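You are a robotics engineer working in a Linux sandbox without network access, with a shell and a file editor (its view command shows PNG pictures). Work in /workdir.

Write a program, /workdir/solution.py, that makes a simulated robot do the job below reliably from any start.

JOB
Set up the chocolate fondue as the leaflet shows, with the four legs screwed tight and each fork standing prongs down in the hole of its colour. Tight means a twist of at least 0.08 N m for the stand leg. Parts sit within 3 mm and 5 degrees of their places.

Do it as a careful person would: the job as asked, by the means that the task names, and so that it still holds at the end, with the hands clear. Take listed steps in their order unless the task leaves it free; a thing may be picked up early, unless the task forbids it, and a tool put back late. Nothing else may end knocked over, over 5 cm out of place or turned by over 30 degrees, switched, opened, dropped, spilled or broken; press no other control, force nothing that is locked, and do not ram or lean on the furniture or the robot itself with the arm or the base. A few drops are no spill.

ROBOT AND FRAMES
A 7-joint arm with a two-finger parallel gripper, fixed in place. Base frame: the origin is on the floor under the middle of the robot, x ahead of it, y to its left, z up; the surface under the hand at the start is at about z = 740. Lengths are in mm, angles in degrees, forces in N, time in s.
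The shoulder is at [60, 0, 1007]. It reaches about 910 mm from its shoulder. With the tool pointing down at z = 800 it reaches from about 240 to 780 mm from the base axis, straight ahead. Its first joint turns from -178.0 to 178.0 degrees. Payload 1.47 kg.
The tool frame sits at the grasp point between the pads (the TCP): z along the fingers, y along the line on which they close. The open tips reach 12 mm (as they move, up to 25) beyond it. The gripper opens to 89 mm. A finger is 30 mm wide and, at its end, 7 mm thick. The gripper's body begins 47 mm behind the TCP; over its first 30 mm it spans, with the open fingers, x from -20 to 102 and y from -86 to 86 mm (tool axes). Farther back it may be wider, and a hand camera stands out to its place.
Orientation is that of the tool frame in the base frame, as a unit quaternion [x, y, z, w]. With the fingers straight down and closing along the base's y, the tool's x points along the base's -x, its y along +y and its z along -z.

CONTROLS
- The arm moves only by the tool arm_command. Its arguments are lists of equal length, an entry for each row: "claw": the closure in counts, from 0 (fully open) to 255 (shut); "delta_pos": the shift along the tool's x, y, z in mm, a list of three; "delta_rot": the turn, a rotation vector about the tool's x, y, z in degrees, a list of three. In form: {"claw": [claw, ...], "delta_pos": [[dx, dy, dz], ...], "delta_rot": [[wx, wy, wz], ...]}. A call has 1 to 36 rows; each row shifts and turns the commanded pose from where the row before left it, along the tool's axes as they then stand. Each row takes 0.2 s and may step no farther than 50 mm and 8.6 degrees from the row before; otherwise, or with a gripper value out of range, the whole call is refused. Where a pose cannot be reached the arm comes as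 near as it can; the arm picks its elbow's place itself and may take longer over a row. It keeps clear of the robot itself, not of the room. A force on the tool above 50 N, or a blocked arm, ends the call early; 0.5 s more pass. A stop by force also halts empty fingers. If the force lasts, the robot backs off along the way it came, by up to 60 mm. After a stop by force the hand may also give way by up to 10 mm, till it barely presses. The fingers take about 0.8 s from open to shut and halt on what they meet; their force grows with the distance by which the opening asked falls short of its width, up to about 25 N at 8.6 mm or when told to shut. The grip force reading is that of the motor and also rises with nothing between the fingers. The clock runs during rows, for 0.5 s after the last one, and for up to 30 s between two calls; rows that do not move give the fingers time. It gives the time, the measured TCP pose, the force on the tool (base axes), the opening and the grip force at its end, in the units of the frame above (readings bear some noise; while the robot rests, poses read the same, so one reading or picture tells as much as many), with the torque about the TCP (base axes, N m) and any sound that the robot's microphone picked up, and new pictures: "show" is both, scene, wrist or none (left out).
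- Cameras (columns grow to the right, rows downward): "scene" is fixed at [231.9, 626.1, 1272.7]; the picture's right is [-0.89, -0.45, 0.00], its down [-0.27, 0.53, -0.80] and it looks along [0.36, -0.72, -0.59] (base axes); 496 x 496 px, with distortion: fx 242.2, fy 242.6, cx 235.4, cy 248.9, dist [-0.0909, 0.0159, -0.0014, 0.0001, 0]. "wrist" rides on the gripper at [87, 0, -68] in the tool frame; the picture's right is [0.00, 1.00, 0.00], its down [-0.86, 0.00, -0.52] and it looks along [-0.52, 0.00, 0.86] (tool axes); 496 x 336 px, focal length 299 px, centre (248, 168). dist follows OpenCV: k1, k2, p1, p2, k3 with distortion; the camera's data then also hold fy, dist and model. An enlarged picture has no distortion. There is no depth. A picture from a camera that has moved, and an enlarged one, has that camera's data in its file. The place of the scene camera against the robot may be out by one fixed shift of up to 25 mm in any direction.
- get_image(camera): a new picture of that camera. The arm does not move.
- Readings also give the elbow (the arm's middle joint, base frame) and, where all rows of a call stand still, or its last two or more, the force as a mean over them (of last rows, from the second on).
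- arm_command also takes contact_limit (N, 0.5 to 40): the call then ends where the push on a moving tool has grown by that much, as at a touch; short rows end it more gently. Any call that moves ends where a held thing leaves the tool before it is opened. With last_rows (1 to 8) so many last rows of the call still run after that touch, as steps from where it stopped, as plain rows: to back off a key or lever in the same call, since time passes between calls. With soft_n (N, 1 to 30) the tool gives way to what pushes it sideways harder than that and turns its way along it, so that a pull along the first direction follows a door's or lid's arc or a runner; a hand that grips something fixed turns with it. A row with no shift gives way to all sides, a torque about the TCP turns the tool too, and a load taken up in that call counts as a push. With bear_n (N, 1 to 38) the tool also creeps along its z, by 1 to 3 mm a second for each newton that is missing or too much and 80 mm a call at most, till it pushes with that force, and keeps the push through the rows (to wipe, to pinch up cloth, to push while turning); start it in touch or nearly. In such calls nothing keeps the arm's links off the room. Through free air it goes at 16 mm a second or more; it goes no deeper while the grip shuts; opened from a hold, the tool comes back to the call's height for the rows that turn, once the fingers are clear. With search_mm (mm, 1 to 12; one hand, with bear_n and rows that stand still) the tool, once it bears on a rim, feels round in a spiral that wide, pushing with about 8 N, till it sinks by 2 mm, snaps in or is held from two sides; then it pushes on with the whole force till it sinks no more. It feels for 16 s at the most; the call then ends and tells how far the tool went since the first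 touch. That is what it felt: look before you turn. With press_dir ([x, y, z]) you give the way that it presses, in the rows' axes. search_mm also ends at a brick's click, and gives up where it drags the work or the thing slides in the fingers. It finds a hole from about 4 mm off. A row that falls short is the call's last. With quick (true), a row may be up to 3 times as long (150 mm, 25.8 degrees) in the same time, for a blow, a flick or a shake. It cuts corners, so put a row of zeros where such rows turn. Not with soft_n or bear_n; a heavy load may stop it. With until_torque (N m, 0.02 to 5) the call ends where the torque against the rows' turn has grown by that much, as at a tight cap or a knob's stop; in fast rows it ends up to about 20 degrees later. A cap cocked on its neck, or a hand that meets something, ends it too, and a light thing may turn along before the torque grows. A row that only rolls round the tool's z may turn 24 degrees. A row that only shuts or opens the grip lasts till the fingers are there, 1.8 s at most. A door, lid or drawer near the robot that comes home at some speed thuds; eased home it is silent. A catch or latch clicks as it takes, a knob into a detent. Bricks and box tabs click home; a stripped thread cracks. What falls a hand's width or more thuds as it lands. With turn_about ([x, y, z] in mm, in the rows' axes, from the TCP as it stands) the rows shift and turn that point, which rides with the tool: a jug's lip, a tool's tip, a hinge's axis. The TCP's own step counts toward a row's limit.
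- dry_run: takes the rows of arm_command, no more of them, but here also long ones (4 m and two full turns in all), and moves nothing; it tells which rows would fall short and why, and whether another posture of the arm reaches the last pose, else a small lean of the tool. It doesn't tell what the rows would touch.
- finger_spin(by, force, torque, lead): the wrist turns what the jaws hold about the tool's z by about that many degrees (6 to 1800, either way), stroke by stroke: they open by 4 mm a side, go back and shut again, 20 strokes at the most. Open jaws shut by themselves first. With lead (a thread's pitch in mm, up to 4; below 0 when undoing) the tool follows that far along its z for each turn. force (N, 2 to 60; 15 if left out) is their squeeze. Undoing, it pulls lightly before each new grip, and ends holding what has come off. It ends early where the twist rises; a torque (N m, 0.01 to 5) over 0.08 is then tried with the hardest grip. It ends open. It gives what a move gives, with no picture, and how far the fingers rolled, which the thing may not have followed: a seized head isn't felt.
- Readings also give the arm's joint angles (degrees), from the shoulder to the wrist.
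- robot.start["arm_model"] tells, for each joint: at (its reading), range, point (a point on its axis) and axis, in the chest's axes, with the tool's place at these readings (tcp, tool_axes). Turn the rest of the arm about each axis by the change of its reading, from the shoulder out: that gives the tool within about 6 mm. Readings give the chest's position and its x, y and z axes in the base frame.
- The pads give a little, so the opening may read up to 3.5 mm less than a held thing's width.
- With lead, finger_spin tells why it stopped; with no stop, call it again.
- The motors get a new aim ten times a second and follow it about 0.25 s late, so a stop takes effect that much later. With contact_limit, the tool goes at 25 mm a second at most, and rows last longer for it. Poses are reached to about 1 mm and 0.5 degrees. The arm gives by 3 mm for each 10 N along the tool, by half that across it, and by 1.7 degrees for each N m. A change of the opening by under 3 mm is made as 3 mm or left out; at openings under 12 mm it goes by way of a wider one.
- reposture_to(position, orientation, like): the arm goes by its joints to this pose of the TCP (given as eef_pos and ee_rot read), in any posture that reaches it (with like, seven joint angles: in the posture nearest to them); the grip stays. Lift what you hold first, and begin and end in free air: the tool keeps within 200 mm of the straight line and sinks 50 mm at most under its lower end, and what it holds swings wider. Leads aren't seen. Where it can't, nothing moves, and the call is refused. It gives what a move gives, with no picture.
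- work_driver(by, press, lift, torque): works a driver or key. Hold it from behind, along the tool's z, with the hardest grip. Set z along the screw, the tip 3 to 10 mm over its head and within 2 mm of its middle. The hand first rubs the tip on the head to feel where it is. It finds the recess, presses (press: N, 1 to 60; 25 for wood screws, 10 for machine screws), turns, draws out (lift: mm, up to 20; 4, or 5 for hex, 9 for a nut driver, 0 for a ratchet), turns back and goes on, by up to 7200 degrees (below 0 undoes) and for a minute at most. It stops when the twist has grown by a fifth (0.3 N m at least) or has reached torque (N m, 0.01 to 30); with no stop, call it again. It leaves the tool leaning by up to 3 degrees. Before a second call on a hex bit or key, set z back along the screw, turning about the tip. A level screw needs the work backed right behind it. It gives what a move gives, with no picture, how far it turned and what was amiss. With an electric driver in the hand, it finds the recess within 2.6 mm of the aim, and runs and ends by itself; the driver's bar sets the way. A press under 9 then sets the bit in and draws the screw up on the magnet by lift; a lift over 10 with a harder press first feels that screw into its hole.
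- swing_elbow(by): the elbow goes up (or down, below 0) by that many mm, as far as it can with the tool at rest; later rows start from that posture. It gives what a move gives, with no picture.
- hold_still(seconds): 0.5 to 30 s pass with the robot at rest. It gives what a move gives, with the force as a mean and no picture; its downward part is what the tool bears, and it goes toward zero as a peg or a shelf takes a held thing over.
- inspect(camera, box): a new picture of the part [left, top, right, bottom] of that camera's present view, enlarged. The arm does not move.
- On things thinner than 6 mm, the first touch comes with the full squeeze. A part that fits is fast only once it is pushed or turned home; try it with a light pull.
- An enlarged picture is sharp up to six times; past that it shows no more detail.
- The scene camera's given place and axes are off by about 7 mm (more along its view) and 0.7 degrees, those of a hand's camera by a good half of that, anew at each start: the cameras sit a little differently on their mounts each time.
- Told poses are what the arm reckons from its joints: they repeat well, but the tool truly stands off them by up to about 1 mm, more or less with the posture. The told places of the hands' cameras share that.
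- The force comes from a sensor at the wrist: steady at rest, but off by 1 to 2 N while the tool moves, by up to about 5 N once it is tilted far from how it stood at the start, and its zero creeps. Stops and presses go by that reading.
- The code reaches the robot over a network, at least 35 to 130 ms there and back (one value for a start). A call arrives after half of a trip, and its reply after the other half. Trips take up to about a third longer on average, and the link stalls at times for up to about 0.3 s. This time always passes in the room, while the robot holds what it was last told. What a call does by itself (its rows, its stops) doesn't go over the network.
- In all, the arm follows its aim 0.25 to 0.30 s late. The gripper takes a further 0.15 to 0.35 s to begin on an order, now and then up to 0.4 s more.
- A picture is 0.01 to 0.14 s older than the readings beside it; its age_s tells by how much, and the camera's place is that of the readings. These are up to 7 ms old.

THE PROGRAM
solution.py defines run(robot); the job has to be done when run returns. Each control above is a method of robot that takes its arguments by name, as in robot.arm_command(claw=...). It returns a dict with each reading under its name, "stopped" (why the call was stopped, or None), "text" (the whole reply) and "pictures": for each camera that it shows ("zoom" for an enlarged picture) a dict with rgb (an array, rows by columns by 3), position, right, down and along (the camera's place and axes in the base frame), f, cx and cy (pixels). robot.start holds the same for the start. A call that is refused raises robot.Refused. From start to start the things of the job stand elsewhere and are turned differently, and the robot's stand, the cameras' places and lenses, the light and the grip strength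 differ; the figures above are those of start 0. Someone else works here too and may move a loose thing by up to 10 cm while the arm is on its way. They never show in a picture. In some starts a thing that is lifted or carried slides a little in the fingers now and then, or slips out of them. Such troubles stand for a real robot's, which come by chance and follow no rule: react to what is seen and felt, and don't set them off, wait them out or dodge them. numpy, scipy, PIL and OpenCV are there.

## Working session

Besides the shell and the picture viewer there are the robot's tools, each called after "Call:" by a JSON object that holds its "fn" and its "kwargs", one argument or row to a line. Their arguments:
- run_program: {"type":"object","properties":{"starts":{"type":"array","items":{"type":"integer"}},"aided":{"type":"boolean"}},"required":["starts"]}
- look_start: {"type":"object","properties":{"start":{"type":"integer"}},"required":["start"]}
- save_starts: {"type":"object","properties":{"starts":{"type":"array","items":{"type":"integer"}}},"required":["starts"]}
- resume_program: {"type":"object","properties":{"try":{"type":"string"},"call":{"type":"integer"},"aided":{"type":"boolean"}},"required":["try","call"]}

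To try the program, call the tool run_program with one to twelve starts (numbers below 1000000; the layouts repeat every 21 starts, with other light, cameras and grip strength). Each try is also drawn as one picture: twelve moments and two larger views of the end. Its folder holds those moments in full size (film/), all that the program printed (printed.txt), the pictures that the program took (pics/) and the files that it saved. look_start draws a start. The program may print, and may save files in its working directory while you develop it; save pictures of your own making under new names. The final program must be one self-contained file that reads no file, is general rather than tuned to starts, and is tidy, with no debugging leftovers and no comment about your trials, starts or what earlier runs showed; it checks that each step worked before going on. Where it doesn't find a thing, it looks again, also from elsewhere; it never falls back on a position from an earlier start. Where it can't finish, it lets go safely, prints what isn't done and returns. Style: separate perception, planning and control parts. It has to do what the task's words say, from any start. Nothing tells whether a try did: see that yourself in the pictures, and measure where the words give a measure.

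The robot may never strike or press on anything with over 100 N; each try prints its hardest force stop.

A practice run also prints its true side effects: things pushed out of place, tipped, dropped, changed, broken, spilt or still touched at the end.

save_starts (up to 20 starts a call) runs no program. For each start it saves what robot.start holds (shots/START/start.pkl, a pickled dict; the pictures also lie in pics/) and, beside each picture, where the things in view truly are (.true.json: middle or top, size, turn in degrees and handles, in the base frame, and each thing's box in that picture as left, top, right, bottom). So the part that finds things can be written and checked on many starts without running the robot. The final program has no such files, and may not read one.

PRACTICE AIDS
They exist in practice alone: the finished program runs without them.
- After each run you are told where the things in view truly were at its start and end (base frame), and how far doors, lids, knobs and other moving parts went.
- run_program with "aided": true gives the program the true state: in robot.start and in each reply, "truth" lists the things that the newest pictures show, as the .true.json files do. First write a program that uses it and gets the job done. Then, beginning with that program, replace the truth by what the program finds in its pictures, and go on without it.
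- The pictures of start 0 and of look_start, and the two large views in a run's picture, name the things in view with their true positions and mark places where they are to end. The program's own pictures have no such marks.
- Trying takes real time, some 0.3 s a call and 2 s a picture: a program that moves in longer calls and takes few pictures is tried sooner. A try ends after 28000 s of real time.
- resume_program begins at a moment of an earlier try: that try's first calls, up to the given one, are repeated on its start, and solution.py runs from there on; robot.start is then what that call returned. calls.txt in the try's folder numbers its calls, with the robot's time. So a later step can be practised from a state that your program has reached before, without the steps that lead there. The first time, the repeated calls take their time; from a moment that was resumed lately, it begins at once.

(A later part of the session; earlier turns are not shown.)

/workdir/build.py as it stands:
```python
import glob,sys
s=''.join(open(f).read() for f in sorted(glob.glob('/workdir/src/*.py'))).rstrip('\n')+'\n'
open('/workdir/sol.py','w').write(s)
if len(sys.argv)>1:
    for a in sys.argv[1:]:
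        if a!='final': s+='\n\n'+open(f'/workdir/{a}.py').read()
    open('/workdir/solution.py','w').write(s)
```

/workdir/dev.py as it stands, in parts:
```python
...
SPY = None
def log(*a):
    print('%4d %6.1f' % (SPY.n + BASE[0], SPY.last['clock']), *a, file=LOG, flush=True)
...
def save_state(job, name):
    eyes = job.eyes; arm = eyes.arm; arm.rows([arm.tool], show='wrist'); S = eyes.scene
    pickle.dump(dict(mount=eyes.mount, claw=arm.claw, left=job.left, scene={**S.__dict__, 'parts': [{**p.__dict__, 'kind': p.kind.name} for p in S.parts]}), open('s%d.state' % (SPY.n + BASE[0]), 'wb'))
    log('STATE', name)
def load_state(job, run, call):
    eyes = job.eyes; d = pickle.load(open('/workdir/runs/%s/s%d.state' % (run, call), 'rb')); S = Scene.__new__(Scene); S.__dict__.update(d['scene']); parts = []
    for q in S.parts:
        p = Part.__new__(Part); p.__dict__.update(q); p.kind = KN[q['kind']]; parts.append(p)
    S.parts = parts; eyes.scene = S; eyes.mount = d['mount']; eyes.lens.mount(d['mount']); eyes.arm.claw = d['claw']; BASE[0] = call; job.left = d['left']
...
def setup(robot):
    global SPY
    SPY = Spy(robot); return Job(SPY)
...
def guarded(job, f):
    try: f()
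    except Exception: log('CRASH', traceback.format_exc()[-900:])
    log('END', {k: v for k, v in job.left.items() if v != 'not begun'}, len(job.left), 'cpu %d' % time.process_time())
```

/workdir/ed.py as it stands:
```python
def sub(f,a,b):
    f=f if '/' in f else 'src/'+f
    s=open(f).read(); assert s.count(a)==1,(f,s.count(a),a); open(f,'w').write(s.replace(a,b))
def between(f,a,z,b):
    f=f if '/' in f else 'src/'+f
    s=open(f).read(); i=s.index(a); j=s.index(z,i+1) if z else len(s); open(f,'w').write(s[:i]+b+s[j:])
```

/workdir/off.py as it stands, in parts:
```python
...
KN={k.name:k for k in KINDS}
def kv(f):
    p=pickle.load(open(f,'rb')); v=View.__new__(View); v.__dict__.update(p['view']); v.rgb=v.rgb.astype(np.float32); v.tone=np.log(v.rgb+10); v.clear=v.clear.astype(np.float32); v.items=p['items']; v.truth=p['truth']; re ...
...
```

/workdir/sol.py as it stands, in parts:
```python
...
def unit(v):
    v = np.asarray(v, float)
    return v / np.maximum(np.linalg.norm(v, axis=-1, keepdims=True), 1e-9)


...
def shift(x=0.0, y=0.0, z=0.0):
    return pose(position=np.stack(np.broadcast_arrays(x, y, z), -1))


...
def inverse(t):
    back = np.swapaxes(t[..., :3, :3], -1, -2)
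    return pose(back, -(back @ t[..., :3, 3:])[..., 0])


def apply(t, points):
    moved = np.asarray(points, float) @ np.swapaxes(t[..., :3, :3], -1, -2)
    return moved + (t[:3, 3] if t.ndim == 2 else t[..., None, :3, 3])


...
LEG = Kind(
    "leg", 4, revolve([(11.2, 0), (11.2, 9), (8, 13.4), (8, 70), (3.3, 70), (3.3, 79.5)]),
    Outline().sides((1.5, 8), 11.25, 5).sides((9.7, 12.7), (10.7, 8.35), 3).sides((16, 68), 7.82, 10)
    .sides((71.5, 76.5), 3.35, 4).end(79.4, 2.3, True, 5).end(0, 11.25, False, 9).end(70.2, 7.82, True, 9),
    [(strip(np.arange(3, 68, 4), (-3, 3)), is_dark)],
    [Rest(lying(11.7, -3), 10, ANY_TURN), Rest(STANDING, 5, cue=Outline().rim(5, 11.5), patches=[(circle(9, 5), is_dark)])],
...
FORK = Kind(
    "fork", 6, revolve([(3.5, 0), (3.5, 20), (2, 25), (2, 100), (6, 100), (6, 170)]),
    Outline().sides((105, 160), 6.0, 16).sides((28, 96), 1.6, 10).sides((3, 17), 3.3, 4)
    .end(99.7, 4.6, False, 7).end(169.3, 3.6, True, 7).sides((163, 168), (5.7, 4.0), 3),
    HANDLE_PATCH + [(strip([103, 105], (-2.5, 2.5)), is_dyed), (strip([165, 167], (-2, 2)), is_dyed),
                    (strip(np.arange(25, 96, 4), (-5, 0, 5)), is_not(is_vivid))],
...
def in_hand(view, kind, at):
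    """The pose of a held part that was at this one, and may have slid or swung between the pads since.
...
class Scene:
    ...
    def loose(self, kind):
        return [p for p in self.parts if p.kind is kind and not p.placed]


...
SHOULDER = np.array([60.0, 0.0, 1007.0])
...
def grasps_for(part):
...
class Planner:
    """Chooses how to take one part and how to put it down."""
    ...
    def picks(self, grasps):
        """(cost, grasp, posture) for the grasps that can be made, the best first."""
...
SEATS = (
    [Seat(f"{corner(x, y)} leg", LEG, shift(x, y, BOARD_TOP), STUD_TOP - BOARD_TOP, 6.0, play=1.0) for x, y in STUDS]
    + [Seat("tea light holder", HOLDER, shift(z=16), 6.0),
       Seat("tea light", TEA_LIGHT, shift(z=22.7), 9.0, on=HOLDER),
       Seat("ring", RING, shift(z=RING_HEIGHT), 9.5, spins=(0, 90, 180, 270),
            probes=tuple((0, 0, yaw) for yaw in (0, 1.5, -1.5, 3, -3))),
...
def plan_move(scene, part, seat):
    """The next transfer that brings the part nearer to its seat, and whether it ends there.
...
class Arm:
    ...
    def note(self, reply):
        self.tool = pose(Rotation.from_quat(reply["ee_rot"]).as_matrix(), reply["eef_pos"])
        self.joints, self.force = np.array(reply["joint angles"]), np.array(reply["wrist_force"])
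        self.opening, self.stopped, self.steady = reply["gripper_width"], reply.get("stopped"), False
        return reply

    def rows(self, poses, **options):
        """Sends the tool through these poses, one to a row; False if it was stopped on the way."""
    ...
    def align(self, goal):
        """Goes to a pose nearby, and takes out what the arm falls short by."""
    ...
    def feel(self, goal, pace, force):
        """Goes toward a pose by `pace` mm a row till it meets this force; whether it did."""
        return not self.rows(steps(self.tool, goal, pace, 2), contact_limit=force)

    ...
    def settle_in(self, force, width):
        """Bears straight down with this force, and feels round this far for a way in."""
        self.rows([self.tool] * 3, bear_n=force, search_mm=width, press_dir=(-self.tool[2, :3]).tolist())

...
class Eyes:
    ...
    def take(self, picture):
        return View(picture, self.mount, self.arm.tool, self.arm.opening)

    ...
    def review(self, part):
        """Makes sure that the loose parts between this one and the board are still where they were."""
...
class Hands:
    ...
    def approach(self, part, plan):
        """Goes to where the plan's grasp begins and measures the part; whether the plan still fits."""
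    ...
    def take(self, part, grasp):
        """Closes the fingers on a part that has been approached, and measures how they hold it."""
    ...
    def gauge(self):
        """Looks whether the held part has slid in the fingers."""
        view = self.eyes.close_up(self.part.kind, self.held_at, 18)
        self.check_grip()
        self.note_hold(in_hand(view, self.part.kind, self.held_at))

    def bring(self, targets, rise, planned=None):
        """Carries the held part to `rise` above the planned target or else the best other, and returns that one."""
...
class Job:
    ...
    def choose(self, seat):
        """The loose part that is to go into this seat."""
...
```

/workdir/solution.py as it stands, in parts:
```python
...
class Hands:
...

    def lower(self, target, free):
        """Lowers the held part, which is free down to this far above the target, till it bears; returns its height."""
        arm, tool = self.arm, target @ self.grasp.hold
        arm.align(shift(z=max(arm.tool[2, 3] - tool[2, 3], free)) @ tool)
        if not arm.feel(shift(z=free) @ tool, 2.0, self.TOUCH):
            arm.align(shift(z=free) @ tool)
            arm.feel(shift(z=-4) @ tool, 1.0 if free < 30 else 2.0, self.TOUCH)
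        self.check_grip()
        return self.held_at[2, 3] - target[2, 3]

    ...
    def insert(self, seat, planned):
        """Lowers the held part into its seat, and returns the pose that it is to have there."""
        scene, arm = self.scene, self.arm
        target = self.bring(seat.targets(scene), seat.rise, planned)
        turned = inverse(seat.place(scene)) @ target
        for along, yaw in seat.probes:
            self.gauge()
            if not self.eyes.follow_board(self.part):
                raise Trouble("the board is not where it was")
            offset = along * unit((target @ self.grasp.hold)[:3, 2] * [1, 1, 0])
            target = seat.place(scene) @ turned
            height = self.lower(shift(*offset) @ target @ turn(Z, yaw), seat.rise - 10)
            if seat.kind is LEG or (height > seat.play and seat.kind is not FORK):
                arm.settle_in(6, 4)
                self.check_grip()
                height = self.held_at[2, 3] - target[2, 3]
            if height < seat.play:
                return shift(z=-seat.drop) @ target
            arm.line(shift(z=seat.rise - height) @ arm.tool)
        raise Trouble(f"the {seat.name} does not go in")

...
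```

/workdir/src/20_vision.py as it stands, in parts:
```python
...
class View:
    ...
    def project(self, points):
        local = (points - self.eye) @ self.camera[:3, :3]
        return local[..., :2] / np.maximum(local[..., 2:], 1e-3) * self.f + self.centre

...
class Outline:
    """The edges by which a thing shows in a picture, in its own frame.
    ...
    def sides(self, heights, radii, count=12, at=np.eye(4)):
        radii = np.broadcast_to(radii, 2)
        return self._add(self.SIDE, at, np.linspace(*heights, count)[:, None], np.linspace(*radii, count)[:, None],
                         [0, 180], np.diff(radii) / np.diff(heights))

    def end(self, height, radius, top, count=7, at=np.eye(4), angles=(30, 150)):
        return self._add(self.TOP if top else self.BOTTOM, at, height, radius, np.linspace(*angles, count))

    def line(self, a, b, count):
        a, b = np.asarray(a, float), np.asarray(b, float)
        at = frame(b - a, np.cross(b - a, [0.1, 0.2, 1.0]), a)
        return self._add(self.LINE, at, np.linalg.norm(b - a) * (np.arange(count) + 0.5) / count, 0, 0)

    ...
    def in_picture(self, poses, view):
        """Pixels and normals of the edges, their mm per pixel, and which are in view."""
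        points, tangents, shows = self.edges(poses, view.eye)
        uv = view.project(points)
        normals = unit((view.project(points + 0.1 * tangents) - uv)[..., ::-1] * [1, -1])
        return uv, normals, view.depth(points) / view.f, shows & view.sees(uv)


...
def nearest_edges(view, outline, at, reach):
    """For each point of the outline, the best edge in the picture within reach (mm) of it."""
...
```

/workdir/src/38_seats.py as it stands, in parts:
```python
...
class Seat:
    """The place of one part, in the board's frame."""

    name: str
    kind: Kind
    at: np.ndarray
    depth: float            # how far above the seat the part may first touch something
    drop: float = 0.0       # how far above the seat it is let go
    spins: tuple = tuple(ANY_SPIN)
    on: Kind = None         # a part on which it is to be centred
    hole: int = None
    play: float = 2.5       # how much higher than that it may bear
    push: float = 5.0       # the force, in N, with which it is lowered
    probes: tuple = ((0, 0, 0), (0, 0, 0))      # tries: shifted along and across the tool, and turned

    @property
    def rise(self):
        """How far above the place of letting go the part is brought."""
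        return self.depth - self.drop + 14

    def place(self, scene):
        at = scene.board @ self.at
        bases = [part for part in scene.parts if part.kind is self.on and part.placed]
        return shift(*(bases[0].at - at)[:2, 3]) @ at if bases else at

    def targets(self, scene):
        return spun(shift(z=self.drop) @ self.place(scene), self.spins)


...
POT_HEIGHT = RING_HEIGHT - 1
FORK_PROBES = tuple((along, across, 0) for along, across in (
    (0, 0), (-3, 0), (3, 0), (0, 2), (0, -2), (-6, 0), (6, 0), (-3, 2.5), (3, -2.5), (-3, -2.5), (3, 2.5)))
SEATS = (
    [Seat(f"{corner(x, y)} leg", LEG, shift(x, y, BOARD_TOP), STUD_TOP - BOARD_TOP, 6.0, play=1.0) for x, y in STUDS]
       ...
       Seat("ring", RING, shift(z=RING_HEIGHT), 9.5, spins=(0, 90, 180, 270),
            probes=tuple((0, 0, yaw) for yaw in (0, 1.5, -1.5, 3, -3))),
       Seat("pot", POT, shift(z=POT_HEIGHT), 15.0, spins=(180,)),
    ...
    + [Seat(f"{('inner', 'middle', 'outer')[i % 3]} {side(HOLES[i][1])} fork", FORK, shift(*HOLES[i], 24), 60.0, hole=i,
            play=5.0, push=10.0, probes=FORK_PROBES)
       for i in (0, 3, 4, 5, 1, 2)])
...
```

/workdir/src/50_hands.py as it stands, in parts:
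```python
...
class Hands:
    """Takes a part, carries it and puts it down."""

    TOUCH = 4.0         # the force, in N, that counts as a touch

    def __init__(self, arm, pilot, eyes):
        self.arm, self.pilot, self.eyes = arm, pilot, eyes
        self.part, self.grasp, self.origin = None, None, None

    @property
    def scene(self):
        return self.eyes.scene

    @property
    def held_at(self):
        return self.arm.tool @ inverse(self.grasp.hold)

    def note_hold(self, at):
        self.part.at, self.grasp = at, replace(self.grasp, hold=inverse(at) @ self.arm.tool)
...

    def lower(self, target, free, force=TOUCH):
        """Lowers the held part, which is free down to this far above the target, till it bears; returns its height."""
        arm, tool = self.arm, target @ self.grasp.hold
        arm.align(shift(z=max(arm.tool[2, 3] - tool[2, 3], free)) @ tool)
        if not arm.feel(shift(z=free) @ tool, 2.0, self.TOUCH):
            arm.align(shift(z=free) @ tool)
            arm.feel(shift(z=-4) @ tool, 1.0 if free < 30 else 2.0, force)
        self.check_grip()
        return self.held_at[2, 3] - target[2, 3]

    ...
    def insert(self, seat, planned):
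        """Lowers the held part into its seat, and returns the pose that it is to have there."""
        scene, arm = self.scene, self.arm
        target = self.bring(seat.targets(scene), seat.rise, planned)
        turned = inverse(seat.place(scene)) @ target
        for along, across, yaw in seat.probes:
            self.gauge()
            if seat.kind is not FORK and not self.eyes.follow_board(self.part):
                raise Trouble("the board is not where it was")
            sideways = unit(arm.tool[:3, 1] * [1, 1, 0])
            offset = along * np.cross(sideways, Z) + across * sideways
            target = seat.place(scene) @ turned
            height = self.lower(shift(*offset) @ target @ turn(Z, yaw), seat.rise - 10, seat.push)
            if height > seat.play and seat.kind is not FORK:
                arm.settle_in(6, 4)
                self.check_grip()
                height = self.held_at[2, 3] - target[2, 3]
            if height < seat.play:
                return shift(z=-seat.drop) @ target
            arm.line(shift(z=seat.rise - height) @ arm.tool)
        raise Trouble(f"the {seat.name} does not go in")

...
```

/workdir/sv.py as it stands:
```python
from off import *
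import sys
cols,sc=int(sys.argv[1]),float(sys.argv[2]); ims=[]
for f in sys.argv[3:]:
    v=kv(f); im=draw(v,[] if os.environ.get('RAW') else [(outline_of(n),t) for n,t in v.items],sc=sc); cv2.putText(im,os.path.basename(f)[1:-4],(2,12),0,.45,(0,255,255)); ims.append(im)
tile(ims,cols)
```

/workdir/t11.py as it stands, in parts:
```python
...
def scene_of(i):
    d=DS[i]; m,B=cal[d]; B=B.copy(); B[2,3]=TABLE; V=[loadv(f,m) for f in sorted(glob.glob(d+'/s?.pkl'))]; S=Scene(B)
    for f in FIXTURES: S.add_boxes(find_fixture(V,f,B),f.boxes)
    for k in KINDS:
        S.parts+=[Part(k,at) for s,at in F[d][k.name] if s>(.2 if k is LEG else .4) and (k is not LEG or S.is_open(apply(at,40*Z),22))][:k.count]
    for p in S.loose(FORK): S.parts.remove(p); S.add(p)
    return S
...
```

```bash
cd /workdir; cat > t20.py <<'E'
from off import *
import sys
for f in sorted(glob.glob('runs/015_start2/v*_held.pkl')+glob.glob('runs/015_start2/v*_grip.pkl'))[:8]:
    v=kv(f); n,at=v.items[0]; k=KN[n]; a=in_hand(v,k,at) if 'held' in f else at
    T=[(np.array(t['centre'])-apply(a,k.middle),t['tilt']) for t in v.truth if np.linalg.norm(np.array(t['centre'])-apply(a,k.middle))<8]
    out=[]
    for h in (106,112,150,156,160):
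        o=Outline().sides((h-2,h+2),6.0,5); fo,nr,sc,w=nearest_edges(v,o,a,1.0); uv=o.in_picture(a,v)[0]; c=v.project(apply(a,o.rows[:,:3]))
        r=np.linalg.norm(fo-c,axis=1)/np.linalg.norm(uv-c,axis=1); out.append(r.mean()*6 if w.min()>0 else 0)
    o=Outline().end(169.3,3.6,True,7); fo,nr,sc,w=nearest_edges(v,o,a,2.0); uv=o.in_picture(a,v)[0]; top=((fo-uv)[:,1]*sc)
    o=Outline().end(99.7,4.6,False,7); fo,nr,sc,w=nearest_edges(v,o,a,2.0); uv=o.in_picture(a,v)[0]; bot=((fo-uv)[:,1]*sc)
    print(f[-14:],np.array(out),'top',top.round(1),'bot',bot.round(1),v.tool[:3,:3].T@T[0][0] if T else '',T[0][1] if T else '', (inverse(v.tool)@a)[:3,3])
E
python3 t20.py; grep -A12 'middle right fork' runs/015_start2/log.txt | head -30 | cut -c1-200;  RAW=1 python3 sv.py 2 1.5 runs/015_start2/v02[567]*.pkl runs/015_start2/v018*
```

```text
/v008_grip.pkl [0.   0.   0.   6.27 6.3 ] top [-0.2 -0.2 -0.   0.  -0.  -0.   0. ] bot [-0.1 -0.1  0.   0.3  0.3  0.2  0.2] [-1.2  -1.03 -0.01] 90 [-124.48   -0.85   13.16]
/v009_held.pkl [0.   0.   0.   5.9  5.96] top [-0.   0.   0.1  0.   0.1  0.1  0. ] bot [ 0.3  0.4 -0.   0.1 -0.1 -0.1 -0.1] [-0.69  0.1  -0.71] 1 [-125.37   -0.04   13.16]
/v017_grip.pkl [0.   0.   6.27 6.28 6.2 ] top [-0.2 -0.1 -0.   0.   0.   0.   0. ] bot [-0.2 -0.2  0.1  0.2  0.2 -0.1 -0. ] [-0.67 -1.16 -0.07] 90 [-124.47   -0.49    2.67]
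/v018_held.pkl [0.   0.   0.   5.9  5.87] top [-0.  -0.   0.   0.1  0.  -0.1 -0.1] bot [-0.1 -0.1  0.2  0.4  0.3  0.   0.1] [-0.55 -0.16 -0.93] 1 [-125.24   -0.77    2.6 ]
/v026_grip.pkl [0.   0.   0.   6.33 6.34] top [-0.2 -0.1  0.   0.1  0.   0.   0. ] bot [0.3 0.3 0.7 0.8 0.8 0.6 0.5] [-1.61 -1.3   0.  ] 90 [-125.31   -0.86   13.13]
/v027_held.pkl [0.   0.   0.   6.15 6.18] top [-0.1  0.   0.1  0.1  0.2  0.2  0.1] bot [-0.1 -0.2 -0.2 -0.1 -0.   0.   0.1] [-1.31 -0.43  2.74] 0 [-126.04   -0.45   13.12]
/v029_held.pkl [0.   0.   0.   6.16 6.22] top [0.  0.1 0.2 0.2 0.2 0.2 0.1] bot [-0.1 -0.2 -0.2 -0.2 -0.1 -0.   0.1] [-1.96  0.16  2.58] 1 [-125.76   -0.6    13.12]
/v031_held.pkl [0.   0.   0.   6.15 6.16] top [-0.1  0.1  0.2  0.2  0.2  0.1  0.1] bot [-0.1 -0.2 -0.1 -0.1 -0.   0.   0.1] [-1.57 -0.69  2.11] 1 [-125.93   -0.48   13.12]
 149  264.6 STATE ==== middle right fork
 152  268.6 above [ 642.6  256.5 1164.7] v023
 153  268.6 measure fork ok 0.58 [630.8 429.3 764. ] moved [0.3 0.3 0. ] 0.1 v024
 153  268.6 plan fork c78 w12 h125 ln0 sk0 cam+1 tilt90 END [28. 57. -2. 51.  1. 72. 21.] cpu 52
 157  276.6 measure fork ok 0.61 [643.  315.4 764. ] moved [-0.1 -0.3  0. ] 0.3 v025
 169  291.2 gripped w11.5 [-0.3  0.6 -0. ] [-0.   0.   0.1] 0.51 v026
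 173  302.3 in_hand w11.5 same 0.48 0.48 v027 
 174  302.3 track [-0.2 -1.2] 0.00 s0.43 n168 v028
 184  314.1 lowered 59.8 touch [ -33.   48.    4.   84.   88.   88. -132.]
 187  316.2 in_hand w11.5 same 0.44 0.44 v029 
 188  316.2 track [-0.3 -0.3] 0.00 s0.39 n171 v030
 198  328.2 lowered 59.6 touch [ -33.   47.    4.   84.   88.   88. -131.]
 201  330.3 in_hand w11.5 same 0.45 0.45 v031 
--
 239  368.7 TROUBLE the middle right fork does not go in | ['fill', 'install', 'seat', 'insert'] [ 716.4 -106.7  963. ] w11.5
 242  369.8 CRASH ()
         ~^^
  File "solution.py", line 2279, in go
    for s in seats[:1] if LEG in want else seats: job.fill(s)
                                                  ~~~~~~~~^^^
  File "solution.py", line 2231, in g
    r = f(*a, **k)
  File "solution.py", line 2114, in fill
    self.recover(trouble)
    ~~~~~~~~~~~~^^^^^^^^^
  File "solution.py", line 2231, in g
    r = f(*a, **k)
--
 242  369.8 END {'back left leg': 'not begun', 'back right leg': 'not begun', 'front left leg': 'not begun', 'front right leg': 'not begun', 'tea light holder': 'not begun', 'tea light': 'not begun', 
```

View /workdir/v/a.png

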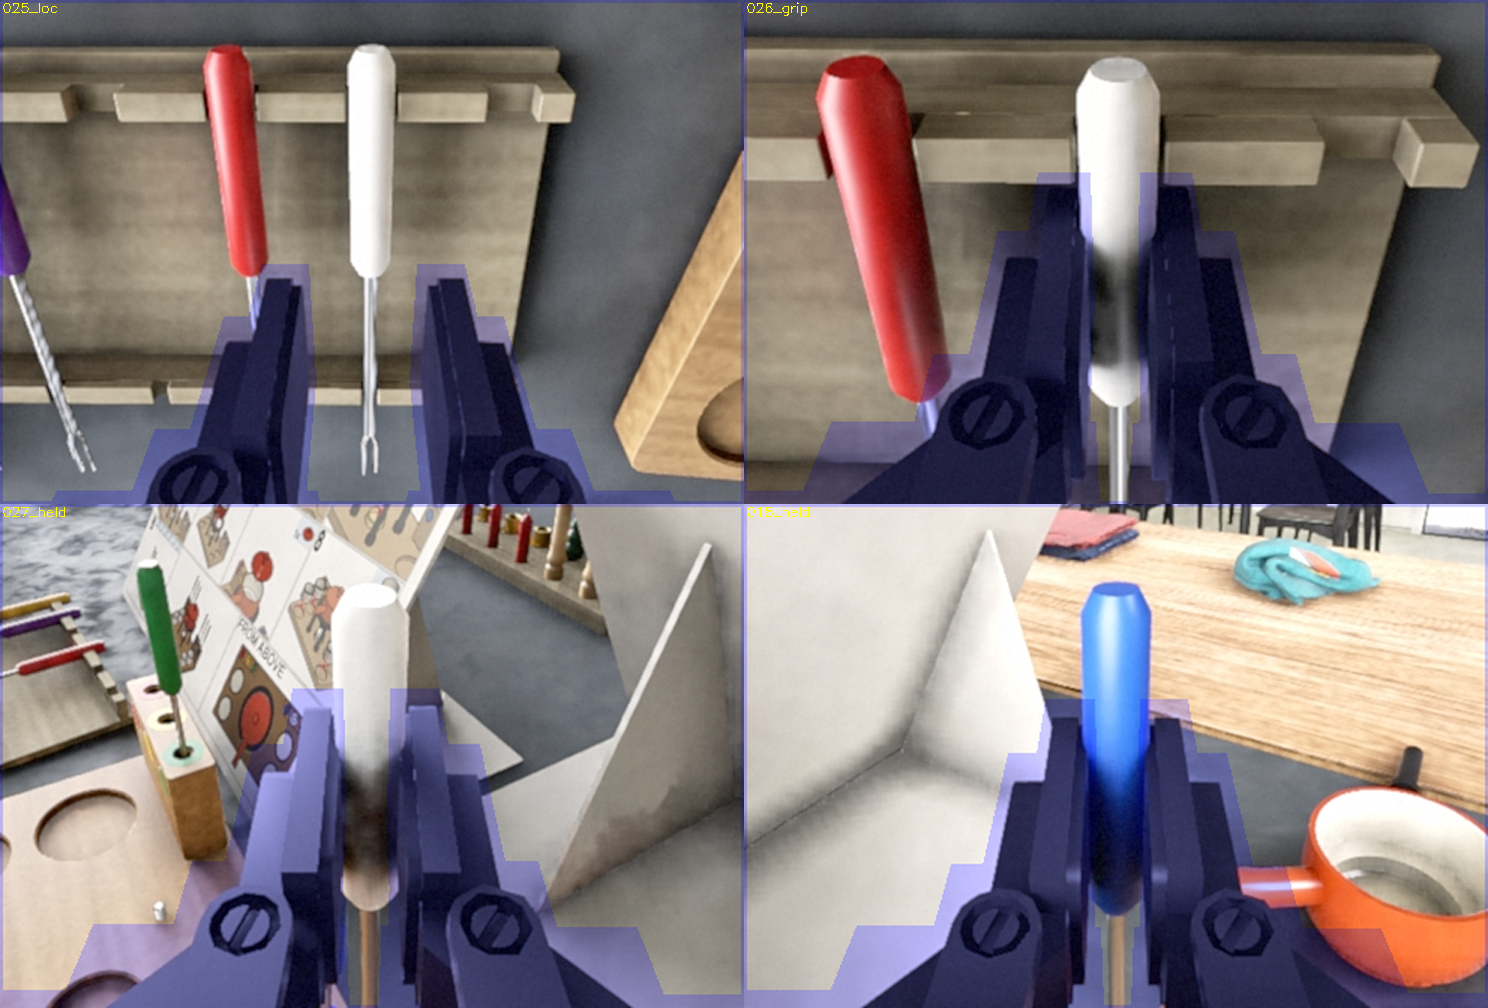

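```bash
cd /workdir; cat > e5.py <<'E'
def run(robot):
    job = setup(robot); load_state(job, '015_start2', 149); h, arm, S = job.hands, job.arm, job.scene
    def go():
        seat = [s for s in SEATS if s.name == 'middle right fork'][0]; part = job.choose(seat)
        job.eyes.review(part); plan, _ = plan_move(S, part, seat); h.approach(part, plan); h.take(part, plan.grasp)
        target = h.bring([], seat.rise, plan.target); h.gauge(); save_state(job, 'over'); pickle.dump((h.grasp.hold, target), open('hold.pkl', 'wb'))
        def wrench():
            r = arm.note(SPY.hold_still(seconds=0.5)); R = arm.tool[:3, :3].T
            return np.r_[R @ r['mean force'], 10 * R @ np.array(r['ft_torque'])]
        def start(al, ac, f):
            y = unit(arm.tool[:3, 1] * [1, 1, 0]); z = unit(arm.tool[:3, 2] * [1, 1, 0]); t = shift(*(al * z + ac * y)) @ target @ h.grasp.hold
            arm.line(shift(z=64 + t[2, 3] - arm.tool[2, 3]) @ arm.tool); arm.align(shift(z=64) @ t); w0 = wrench()
            hit = arm.feel(shift(z=48) @ t, 1.0, f); d = (h.held_at - target)[:3, 3]
            log('PROBE', al, ac, hit, np.array([d @ z, d @ y, d[2]]), 'w', wrench() - w0); return hit, w0
        for al, ac in [(0, 0), (1.5, 0), (3.5, 0), (-1.5, 0), (1.5, 1.5), (1.5, -1.5), (1.5, 2.7), (1.5, -2.7), (8, 0)]:
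            hit, w0 = start(al, ac, 3)
            for k in range(2 * hit):
                arm.rows([shift(z=-1.0) @ arm.tool] + [shift(z=-1.0) @ arm.tool]); log('   press', '%.1f' % (h.held_at - target)[2, 3], wrench() - w0)
        arm.line(shift(z=8) @ arm.tool); h.gauge()
        for al, ac in [(-1.5, 0), (1.5, 2.2), (4.5, -1.5), (7, 0)]:
            hit, w0 = start(al, ac, 3); arm.settle_in(5, 3); log('   height %.1f' % (h.held_at - target)[2, 3], wrench() - w0)
            arm.line(shift(z=70 - (h.held_at - target)[2, 3]) @ arm.tool); h.gauge()
    guarded(job, go)
E
python3 build.py dev e5
```

```text
(no output)
```

Call:
{"fn": "resume_program", "kwargs": {
  "try": "015_start2",
  "call": 149,
  "aided": true
}}

```text
start 2: the program ran to its end; ended at 518 s after 162 calls; force stops 0; side effects: fondue fork white is still touched; picture: runs/016_start2/film.png
truly, at the start (base frame, mm): fondue board middle [654.0, 31.0, 782.0], turned -91.0 degrees; tea light holder middle [379.0, 26.0, 748.0], turned 50.0 degrees; tea light middle [493.0, 223.0, 749.0], turned 105.0 degrees; pot ring middle [404.0, -263.0, 747.0], turned -110.0 degrees; fondue pot middle [691.0, -259.0, 771.0], turned 130.0 degrees; fondue pot lid middle [423.0, -98.0, 760.0], turned -174.0 degrees; dipping dish middle [360.0, 358.0, 756.0], turned 139.0 degrees; dipping dish middle [469.0, 42.0, 756.0], turned -47.0 degrees; dipping dish middle [455.0, 302.0, 756.0], turned 165.0 degrees; dipping dish middle [428.0, 515.0, 756.0], turned -96.0 degrees; fondue fork middle [637.0, 354.0, 764.0], turned -84.0 degrees; fondue fork middle [626.0, 468.0, 764.0], turned -84.0 degrees; fondue fork middle [645.0, 278.0, 764.0], turned -84.0 degrees; fondue fork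 middle [634.0, 392.0, 764.0], turned -84.0 degrees; fondue fork middle [641.0, 316.0, 764.0], turned -84.0 degrees; fondue fork middle [630.0, 430.0, 764.0], turned -84.0 degrees
truly, at the end (base frame, mm): fondue board middle [654.0, 31.0, 782.0], turned -91.0 degrees; tea light holder middle [379.0, 26.0, 748.0], turned 50.0 degrees; tea light middle [493.0, 223.0, 749.0], turned 105.0 degrees; pot ring middle [404.0, -263.0, 747.0], turned -110.0 degrees; fondue pot middle [691.0, -259.0, 771.0], turned 130.0 degrees; fondue pot lid middle [423.0, -98.0, 760.0], turned -174.0 degrees; dipping dish middle [360.0, 358.0, 756.0], turned 139.0 degrees; dipping dish middle [469.0, 42.0, 756.0], turned -47.0 degrees; dipping dish middle [455.0, 302.0, 756.0], turned 165.0 degrees; dipping dish middle [428.0, 515.0, 756.0], turned -96.0 degrees; fondue fork middle [637.0, 354.0, 764.0], turned -84.0 degrees; fondue fork middle [626.0, 468.0, 764.0], turned -84.0 degrees; fondue fork middle [728.0, 115.0, 849.0], turned -141.0 degrees; fondue fork middle [728.0, -56.0, 849.0], turned -138.0 degrees; fondue fork middle [727.0, -87.0, 918.0], turned -18.0 degrees; fondue fork middle [630.0, 430.0, 764.0], turned -84.0 degrees
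```

```bash
cd /workdir; sed 's/  */ /g; s/\[ /[/g' runs/016_start2/log.txt | cut -c1-400
```

```text
 152 268.6 above [642. 256.2 1165.3] v001
 153 268.6 measure fork ok 0.59 [630.8 429. 764. ] moved [0.4 0. 0. ] 0.0 v002
 153 268.6 plan fork c78 w12 h125 ln0 sk0 cam+1 tilt90 END [28. 57. -2. 51. 1. 72. 21.] cpu 3
 157 277.1 measure fork ok 0.61 [642.9 315.5 764. ] moved [-0.2 0. 0. ] 0.1 v003
 167 289.6 gripped w11.5 [-0.1 0.4 0. ] [0. -0. 0.1] 0.54 v004
 171 301.6 in_hand w11.5 [-0.9 -0.1 -0. ] [0. 0. -0.1] 0.47 0.49 v005 T[e fork [1.6 2.2 -1.6] y-20.0 t1]
 172 303.5 STATE over
 180 314.5 PROBE 0 0 False [0.5 -1.3 48.1] w [0.5 -1.8 -0.8 0.2 -1.1 2.1]
 188 323.7 PROBE 1.5 0 True [2.5 0.6 60.8] w [0.1 -0.3 -0.4 -0. 0.4 0.3]
 190 325.8 press 60.8 [2.6 -0.7 -0.8 0.1 0.1 0.9]
 192 327.9 press 60.0 [2.8 -1. -0.9 0.3 -0.3 1.2]
 200 337.1 PROBE 3.5 0 True [2.7 -0.1 60.1] w [0.1 0. -0.2 0.3 -0.1 0.2]
 202 339.2 press 60.2 [2.6 -0.3 -0.6 0.2 -0.5 0.4]
 204 341.2 press 59.7 [2.8 -0.4 -0.8 0.5 -0.8 0.7]
 212 353.6 PROBE -1.5 0 False [-1.2 -0.6 48.5] w [-0.1 -0.4 0.3 -0.1 0.4 0.3]
 220 362.8 PROBE 1.5 1.5 True [0.8 1.4 60.7] w [0.2 -0.5 -0.2 -0.2 -0.2 0.3]
 222 364.9 press 60.8 [2.6 -0.9 -0.5 -0.1 -0.2 0.9]
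 224 366.9 press 59.8 [2.3 -1.2 -0.5 0.2 -0.3 1.2]
 232 378.0 PROBE 1.5 -1.5 False [1.1 -1.6 49.2] w [0.4 1.2 -0.2 0. -0.8 -1.3]
 240 387.1 PROBE 1.5 2.7 True [1.8 2.5 61.3] w [0.4 0.1 0.2 -0.1 0.4 0. ]
 242 389.2 press 61.3 [2.7 -0.2 -0.1 0.1 0.2 0.2]
 244 391.3 press 61.2 [4.1 -0.4 -0.3 0.1 0.4 0.6]
 251 401.2 PROBE 1.5 -2.7 False [0.8 -1.1 47.8] w [0.3 2.1 -0.6 -0. -1.1 -2.1]
 256 407.3 PROBE 8 0 True [7.7 0.4 61.1] w [0.4 0.4 0. 0.8 0.2 0. ]
 258 409.4 press 61.1 [2.7 0.2 -0.2 0.9 0.1 0.3]
 260 411.5 press 61.1 [4. -0. -0.5 1.2 0. 0.6]
 263 413.4 in_hand w11.5 [-0.2 0.2 0. ] [0. 0. 0.] 0.53 0.54 v006 T[e fork [0.4 2.6 -1.4] y-20.0 t0]
 271 425.8 PROBE -1.5 0 False [-1.4 -0.7 47.7] w [0.2 -0.2 0.1 -0.4 -0.4 -0.1]
 272 447.1 > arm_command {'bear_n': 5, 'search_mm': 3} | mean force: [-0.68, -0.99, 3.56] ; ft_torque: [-0.05, -0.04, 0.03] ; gripper_width: 11.5 ; the tool went since the first touch: [-0.8, 1.3, -0.3]
 272 447.1 settled [-0.6 1.5 -47.2]
 273 448.1 height 0.7 [6.2 0.6 -1.5 -0.2 -0.9 -0.9]
 276 451.0 in_hand w11.5 [0.2 -0.3 -0. ] [0. -0. -0.1] 0.55 0.53 v007 T[e fork [0.6 1.8 -1. ] y-18.0 t0]
 283 459.2 PROBE 1.5 2.2 True [1.5 2.8 61. ] w [0.8 0.1 0.2 0.4 -0.1 -0.1]
 284 468.9 > arm_command {'bear_n': 5, 'search_mm': 3} | mean force: [-0.57, -1.25, 1.66] ; ft_torque: [0.07, 0.0, 0.02] ; gripper_width: 11.5 ; the tool went since the first touch: [-2.9, -0.5, -60.1] ; stopped in row 3: it sank and bears again, or is held from two sides; the commanded pose is now the measured one
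 284 468.9 settled [-2.7 -0.8 -60.3]
 285 469.9 height 0.8 [0.3 -0.3 0. -0.2 0.4 0.3]
 288 472.8 in_hand w11.5 [0.3 0.5 0. ] [-0. 0. 0.1] 0.48 0.54 v008 T[e fork [1. 1.9 -1.1] y-18.0 t0]
 296 482.1 PROBE 4.5 -1.5 True [4.6 -2.3 61. ] w [0.5 0.1 -0.1 -0.1 -0. -0. ]
 297 491.9 > arm_command {'bear_n': 5, 'search_mm': 3} | mean force: [-0.51, -1.39, 1.65] ; ft_torque: [0.05, 0.0, 0.03] ; gripper_width: 11.5 ; the tool went since the first touch: [-0.7, -3.9, -59.9] ; stopped in row 3: it sank and bears again, or is held from two sides; the commanded pose is now the measured one
 297 491.9 settled [-0.5 -4. -59.7]
 298 492.9 height 1.2 [0.6 0.2 0.1 0.2 -0.3 -0.2]
 301 495.8 in_hand w11.5 [0.1 -0.4 -0. ] [0. 0. 0.] 0.42 0.52 v009 T[e fork [0.8 2.2 -1.5] y-18.0 t1]
 306 501.9 PROBE 7 0 True [6.6 0.8 61.5] w [0.8 -0.1 0.2 -0.2 -0.5 0.1]
 307 514.1 > arm_command {'bear_n': 5, 'search_mm': 3} | mean force: [-0.45, -1.35, 2.32] ; ft_torque: [0.07, 0.02, 0.02] ; gripper_width: 11.5 ; the tool went since the first touch: [-2.9, -3.7, -60.1] ; stopped in row 3: it sank and bears again, or is held from two sides; the commanded pose is now the measured one
 307 514.1 settled [-3. -3.5 -60.3]
 308 515.2 height 1.2 [0.5 -0.4 0.2 -0.4 0.1 0.3]
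 311 518.1 in_hand w11.5 [0.3 0.1 -0. ] [0. -0. 0.] 0.55 0.54 v010 T[e fork [0.6 1.2 -1.3] y-18.0 t1]
 311 518.1 END {} 17 cpu 5
```

```bash
cd /workdir; python3 - <<'E'
from ed import *
between('38_seats.py','FORK_PROBES =','SEATS = (','')
sub('38_seats.py','play=5.0, push=10.0, probes=FORK_PROBES)','play=5.0, probes=((0, 0), (-4, 0), (4, 0)))')
sub('38_seats.py','tuple((0, 0, yaw) for','tuple((0, yaw) for')
between('38_seats.py','    push: float','\n    @property','''    probes: tuple = ((0, 0), (0, 0))    # tries: shifted across the pads, and turned
''')
sub('50_hands.py','def lower(self, target, free, force=TOUCH):','def lower(self, target, free):')
sub('50_hands.py','1.0 if free < 30 else 2.0, force)','1.0 if free < 30 else 2.0, self.TOUCH)')
sub('50_hands.py','for along, across, yaw in','for along, yaw in')
sub('50_hands.py','''            sideways = unit(arm.tool[:3, 1] * [1, 1, 0])
            offset = along * np.cross(sideways, Z) + across * sideways
''','''            offset = along * unit(np.cross(arm.tool[:3, 1], Z))
''')
sub('50_hands.py',', seat.rise - 10, seat.push)',', seat.rise - 10)')
sub('50_hands.py','if height > seat.play and seat.kind is not FORK:','if height > seat.play:')
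sub('50_hands.py','arm.settle_in(6, 4)','arm.settle_in(5, 4)')
E
python3 build.py; cat > t21.py <<'E'
from t11 import *
for i in map(int,sys.argv[1:]):
    S=scene_of(i); print(i,[(j,int(np.linalg.norm((p.middle-SHOULDER)[:2])),len(Planner(S,p).picks(grasps_for(p)))) for j,p in enumerate(S.loose(LEG))],flush=True)
E
export OMP_NUM_THREADS=1;  python3 t21.py 1 5 16 & python3 t21.py 6 12 4 13; wait
```

```text
1 [(0, 645, 228), (1, 736, 21), (2, 660, 206), (3, 875, 0)]
6 [(0, 584, 269), (1, 742, 2), (2, 810, 43), (3, 627, 238)]
5 [(0, 731, 159), (1, 435, 325), (2, 540, 324), (3, 780, 0)]
12 [(0, 741, 26), (1, 833, 17), (2, 619, 276), (3, 789, 43)]
4 [(0, 702, 229), (1, 639, 303), (2, 582, 317), (3, 750, 10)]
16 [(0, 733, 205), (1, 668, 209), (2, 784, 0), (3, 580, 310)]
13 [(0, 774, 36), (1, 824, 34), (2, 673, 213), (3, 558, 318)]
```

```bash
cd /workdir && ls && wc -l src/*.py
```

```text
build.py
cal.pkl
cal0.py
cal007.npy
cal7.pkl
dev.py
dimfit.py
e1.py
e2.py
e3.py
e4.py
e5.py
ed.py
f0.bak
found0.pkl
found1.pkl
found10.pkl
gv.py
kin.py
kin0.py
ksim.py
lay.py
lg.sh
lib0.py
meas.py
mont.py
mos.py
off.py
par.sh
pics
runs
sheet.py
shots
sol.py
solution.py
src
start0
sv.py
t1.py
t10.py
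t11.py
t12.py
t13.py
t14.py
t15.py
t16.py
t17.py
t18.py
t19.py
t2.py
t20.py
t21.py
t3.py
t4.py
t5.py
t6.py
t7.py
t8.py
t9.py
v
  132 src/00_base.py
   58 src/10_dims.py
  289 src/20_vision.py
  291 src/22_parts.py
  265 src/25_board.py
  101 src/30_kin.py
  165 src/35_plan.py
  226 src/37_grasp.py
  107 src/38_seats.py
  129 src/40_arm.py
  187 src/45_eyes.py
  136 src/50_hands.py
  100 src/60_job.py
 2186 total
```

```bash
cd /workdir && cat src/00_base.py src/10_dims.py
```

```text
"""Sets up the chocolate fondue: legs, holder, tea light, ring, pot, lid, dishes, forks.

Lengths are in mm and angles in degrees. A pose is a 4 x 4 matrix. A part's frame has its origin
in the middle of its underside (a fork's at the prong tips) and z along its axis. The board's
frame has x toward the fork blocks and y to the left.
"""
import heapq
import itertools
from dataclasses import dataclass, field, replace

import cv2
import numpy as np
from scipy.optimize import least_squares, linear_sum_assignment
from scipy.spatial import cKDTree
from scipy.spatial.transform import Rotation

# ======================================================================================
# Geometry
# ======================================================================================

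X, Y, Z = np.eye(3)


def unit(v):
    v = np.asarray(v, float)
    return v / np.maximum(np.linalg.norm(v, axis=-1, keepdims=True), 1e-9)


def dot(a, b):
    return np.sum(a * b, axis=-1)


def pose(rotation=np.eye(3), position=np.zeros(3)):
    """A pose, or an array of poses, from rotation matrices and positions."""
    rotation, position = np.asarray(rotation, float), np.asarray(position, float)
    result = np.zeros(np.broadcast_shapes(rotation.shape[:-2], position.shape[:-1]) + (4, 4))
    result[..., :3, :3], result[..., :3, 3], result[..., 3, 3] = rotation, position, 1
    return result


def shift(x=0.0, y=0.0, z=0.0):
    return pose(position=np.stack(np.broadcast_arrays(x, y, z), -1))


def turn(axis, angle):
    vector = np.multiply.outer(angle, axis)
    matrices = Rotation.from_rotvec(vector.reshape(-1, 3), degrees=True).as_matrix()
    return pose(matrices.reshape(vector.shape + (3,)))


def inverse(t):
    back = np.swapaxes(t[..., :3, :3], -1, -2)
    return pose(back, -(back @ t[..., :3, 3:])[..., 0])


def apply(t, points):
    moved = np.asarray(points, float) @ np.swapaxes(t[..., :3, :3], -1, -2)
    return moved + (t[:3, 3] if t.ndim == 2 else t[..., None, :3, 3])


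def frame(z, x, position=np.zeros(3)):
    """The pose with this z axis whose x axis is as near to x as it can be."""
    z = unit(z)
    x = unit(x - z * dot(x, z))
    return pose(np.column_stack([x, np.cross(z, x), z]), position)


def nudge(six):
    """The pose given by three shifts and a rotation vector."""
    return pose(Rotation.from_rotvec(six[3:], degrees=True).as_matrix(), six[:3])


def rotation_vector(t):
    return Rotation.from_matrix(t[:3, :3]).as_rotvec(degrees=True)


def heading(v):
    return np.degrees(np.arctan2(v[1], v[0]))


def direction(angle):
    return np.stack([np.cos(np.radians(angle)), np.sin(np.radians(angle)), 0 * angle], -1)


def angle_between(a, b):
    return np.degrees(np.arccos(np.clip(dot(unit(a), unit(b)), -1, 1)))


def wrap(angle, period=360):
    return (angle + period / 2) % period - period / 2


def distance(a, b):
    """The level distance between the origins of two poses."""
    return np.linalg.norm(a[..., :2, 3] - b[..., :2, 3], axis=-1)


def blend(a, b, share):
    """The pose that lies this share of the way from a to b."""
    rotation = a @ nudge(np.r_[0, 0, 0, share * rotation_vector(inverse(a) @ b)])
    return pose(rotation[:3, :3], a[:3, 3] + share * (b[:3, 3] - a[:3, 3]))


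def steps(a, b, length, angle):
    """Poses from a (left out) to b, no farther apart than this length and angle."""
    count = max(np.linalg.norm(b[:3, 3] - a[:3, 3]) / length,
                np.linalg.norm(rotation_vector(inverse(a) @ b)) / angle, 1)
    count = int(np.ceil(count))
    return [blend(a, b, (i + 1) / count) for i in range(count)]


def grid(*axes):
    return [a.ravel() for a in np.meshgrid(*axes, indexing="ij")]


def span(limit, step):
    """Values from -limit to limit, zero among them."""
    count = int(limit / step)
    return step * np.arange(-count, count + 1.0)


class Trouble(Exception):
    """A step did not go as planned."""


class Missing(Trouble):
    """A part is not where it was last seen."""

    def __init__(self, part):
        super().__init__(f"the {part.kind.name} is not where it was")
        self.part = part


# ======================================================================================
# Dimensions of the hand and of the parts
# ======================================================================================

TABLE = 740.0
FULL_OPENING = 88.9
RELEASE = 9.0           # how much wider than a part the fingers open to let it go
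CAMERA_IN_TOOL = frame([-0.517, 0, 0.856], Y, [86.5, 0, -67.4])

BOARD_HALF = (90.0, 172.0)
BOARD_TOP = 22.0
BLOCK_TOP = 84.0
BLOCK_X, BLOCK_Y = (60.5, 86.5), (67.0, 169.0)
STUDS = [(40.0, 40.0), (40.0, -40.0), (-40.0, 40.0), (-40.0, -40.0)]
STUD_TOP = 30.0
DISH_SEATS = [(17.7, 126.7), (17.7, -126.7), (-52.5, 126.7), (-52.5, -126.7)]
HOLES = [(73.5, side * y) for side in (1, -1) for y in (84.2, 118.3, 152.4)]

MAT_END = -450.0

LEG_SHOULDER = 70.0
FORK_LENGTH = 170.0
FORK_REST_HEIGHT = 24.0
SOCKET_RADIUS = 56.6


def tip_depth(opening):
    """How far the finger tips reach beyond the TCP: they swing forward as they close."""
    return np.sqrt(55.0 ** 2 - (35.5 - (FULL_OPENING - opening) / 2) ** 2) - 30.0


def finger_boxes(opening):
    """The fingers as boxes (low corner, high corner) in the tool frame."""
    y, tip = opening / 2, tip_depth(opening)
    swing = 0.13 * opening
    one = np.array([[[-15, y, tip - 40], [15, y + 7, tip]],
                    [[-8, y, tip - 42], [8, y + 14, tip - 8]],
                    [[-14, y - 1, tip - 53], [14, y + 17, tip - 40]],
                    [[-14, y * 0.6, tip - 72], [14, y + 27, tip - 50]],
                    [[-8, y * 0.6, tip - 76 - swing], [8, y + 53 - swing, tip - 55]]])
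    other = one.copy()
    other[:, :, 1] = -one[:, ::-1, 1]
    return np.concatenate([one, other])


BODY_BOXES = np.array([[[-22, -52, -80], [25, 52, -47]],
                       [[-30, -52, -120], [31, 52, -80]],
                       [[-38, -48, -185], [38, 48, -120]],
                       [[-57, -18, -122], [-30, 18, -81]],
                       [[30, -8, -128], [80, 8, -88]],
                       [[72, -22, -102], [103, 22, -64]]], float)


def corners(boxes):
    pick = np.array(list(itertools.product((0, 1), repeat=3)))
    return boxes[:, pick, np.arange(3)]
```

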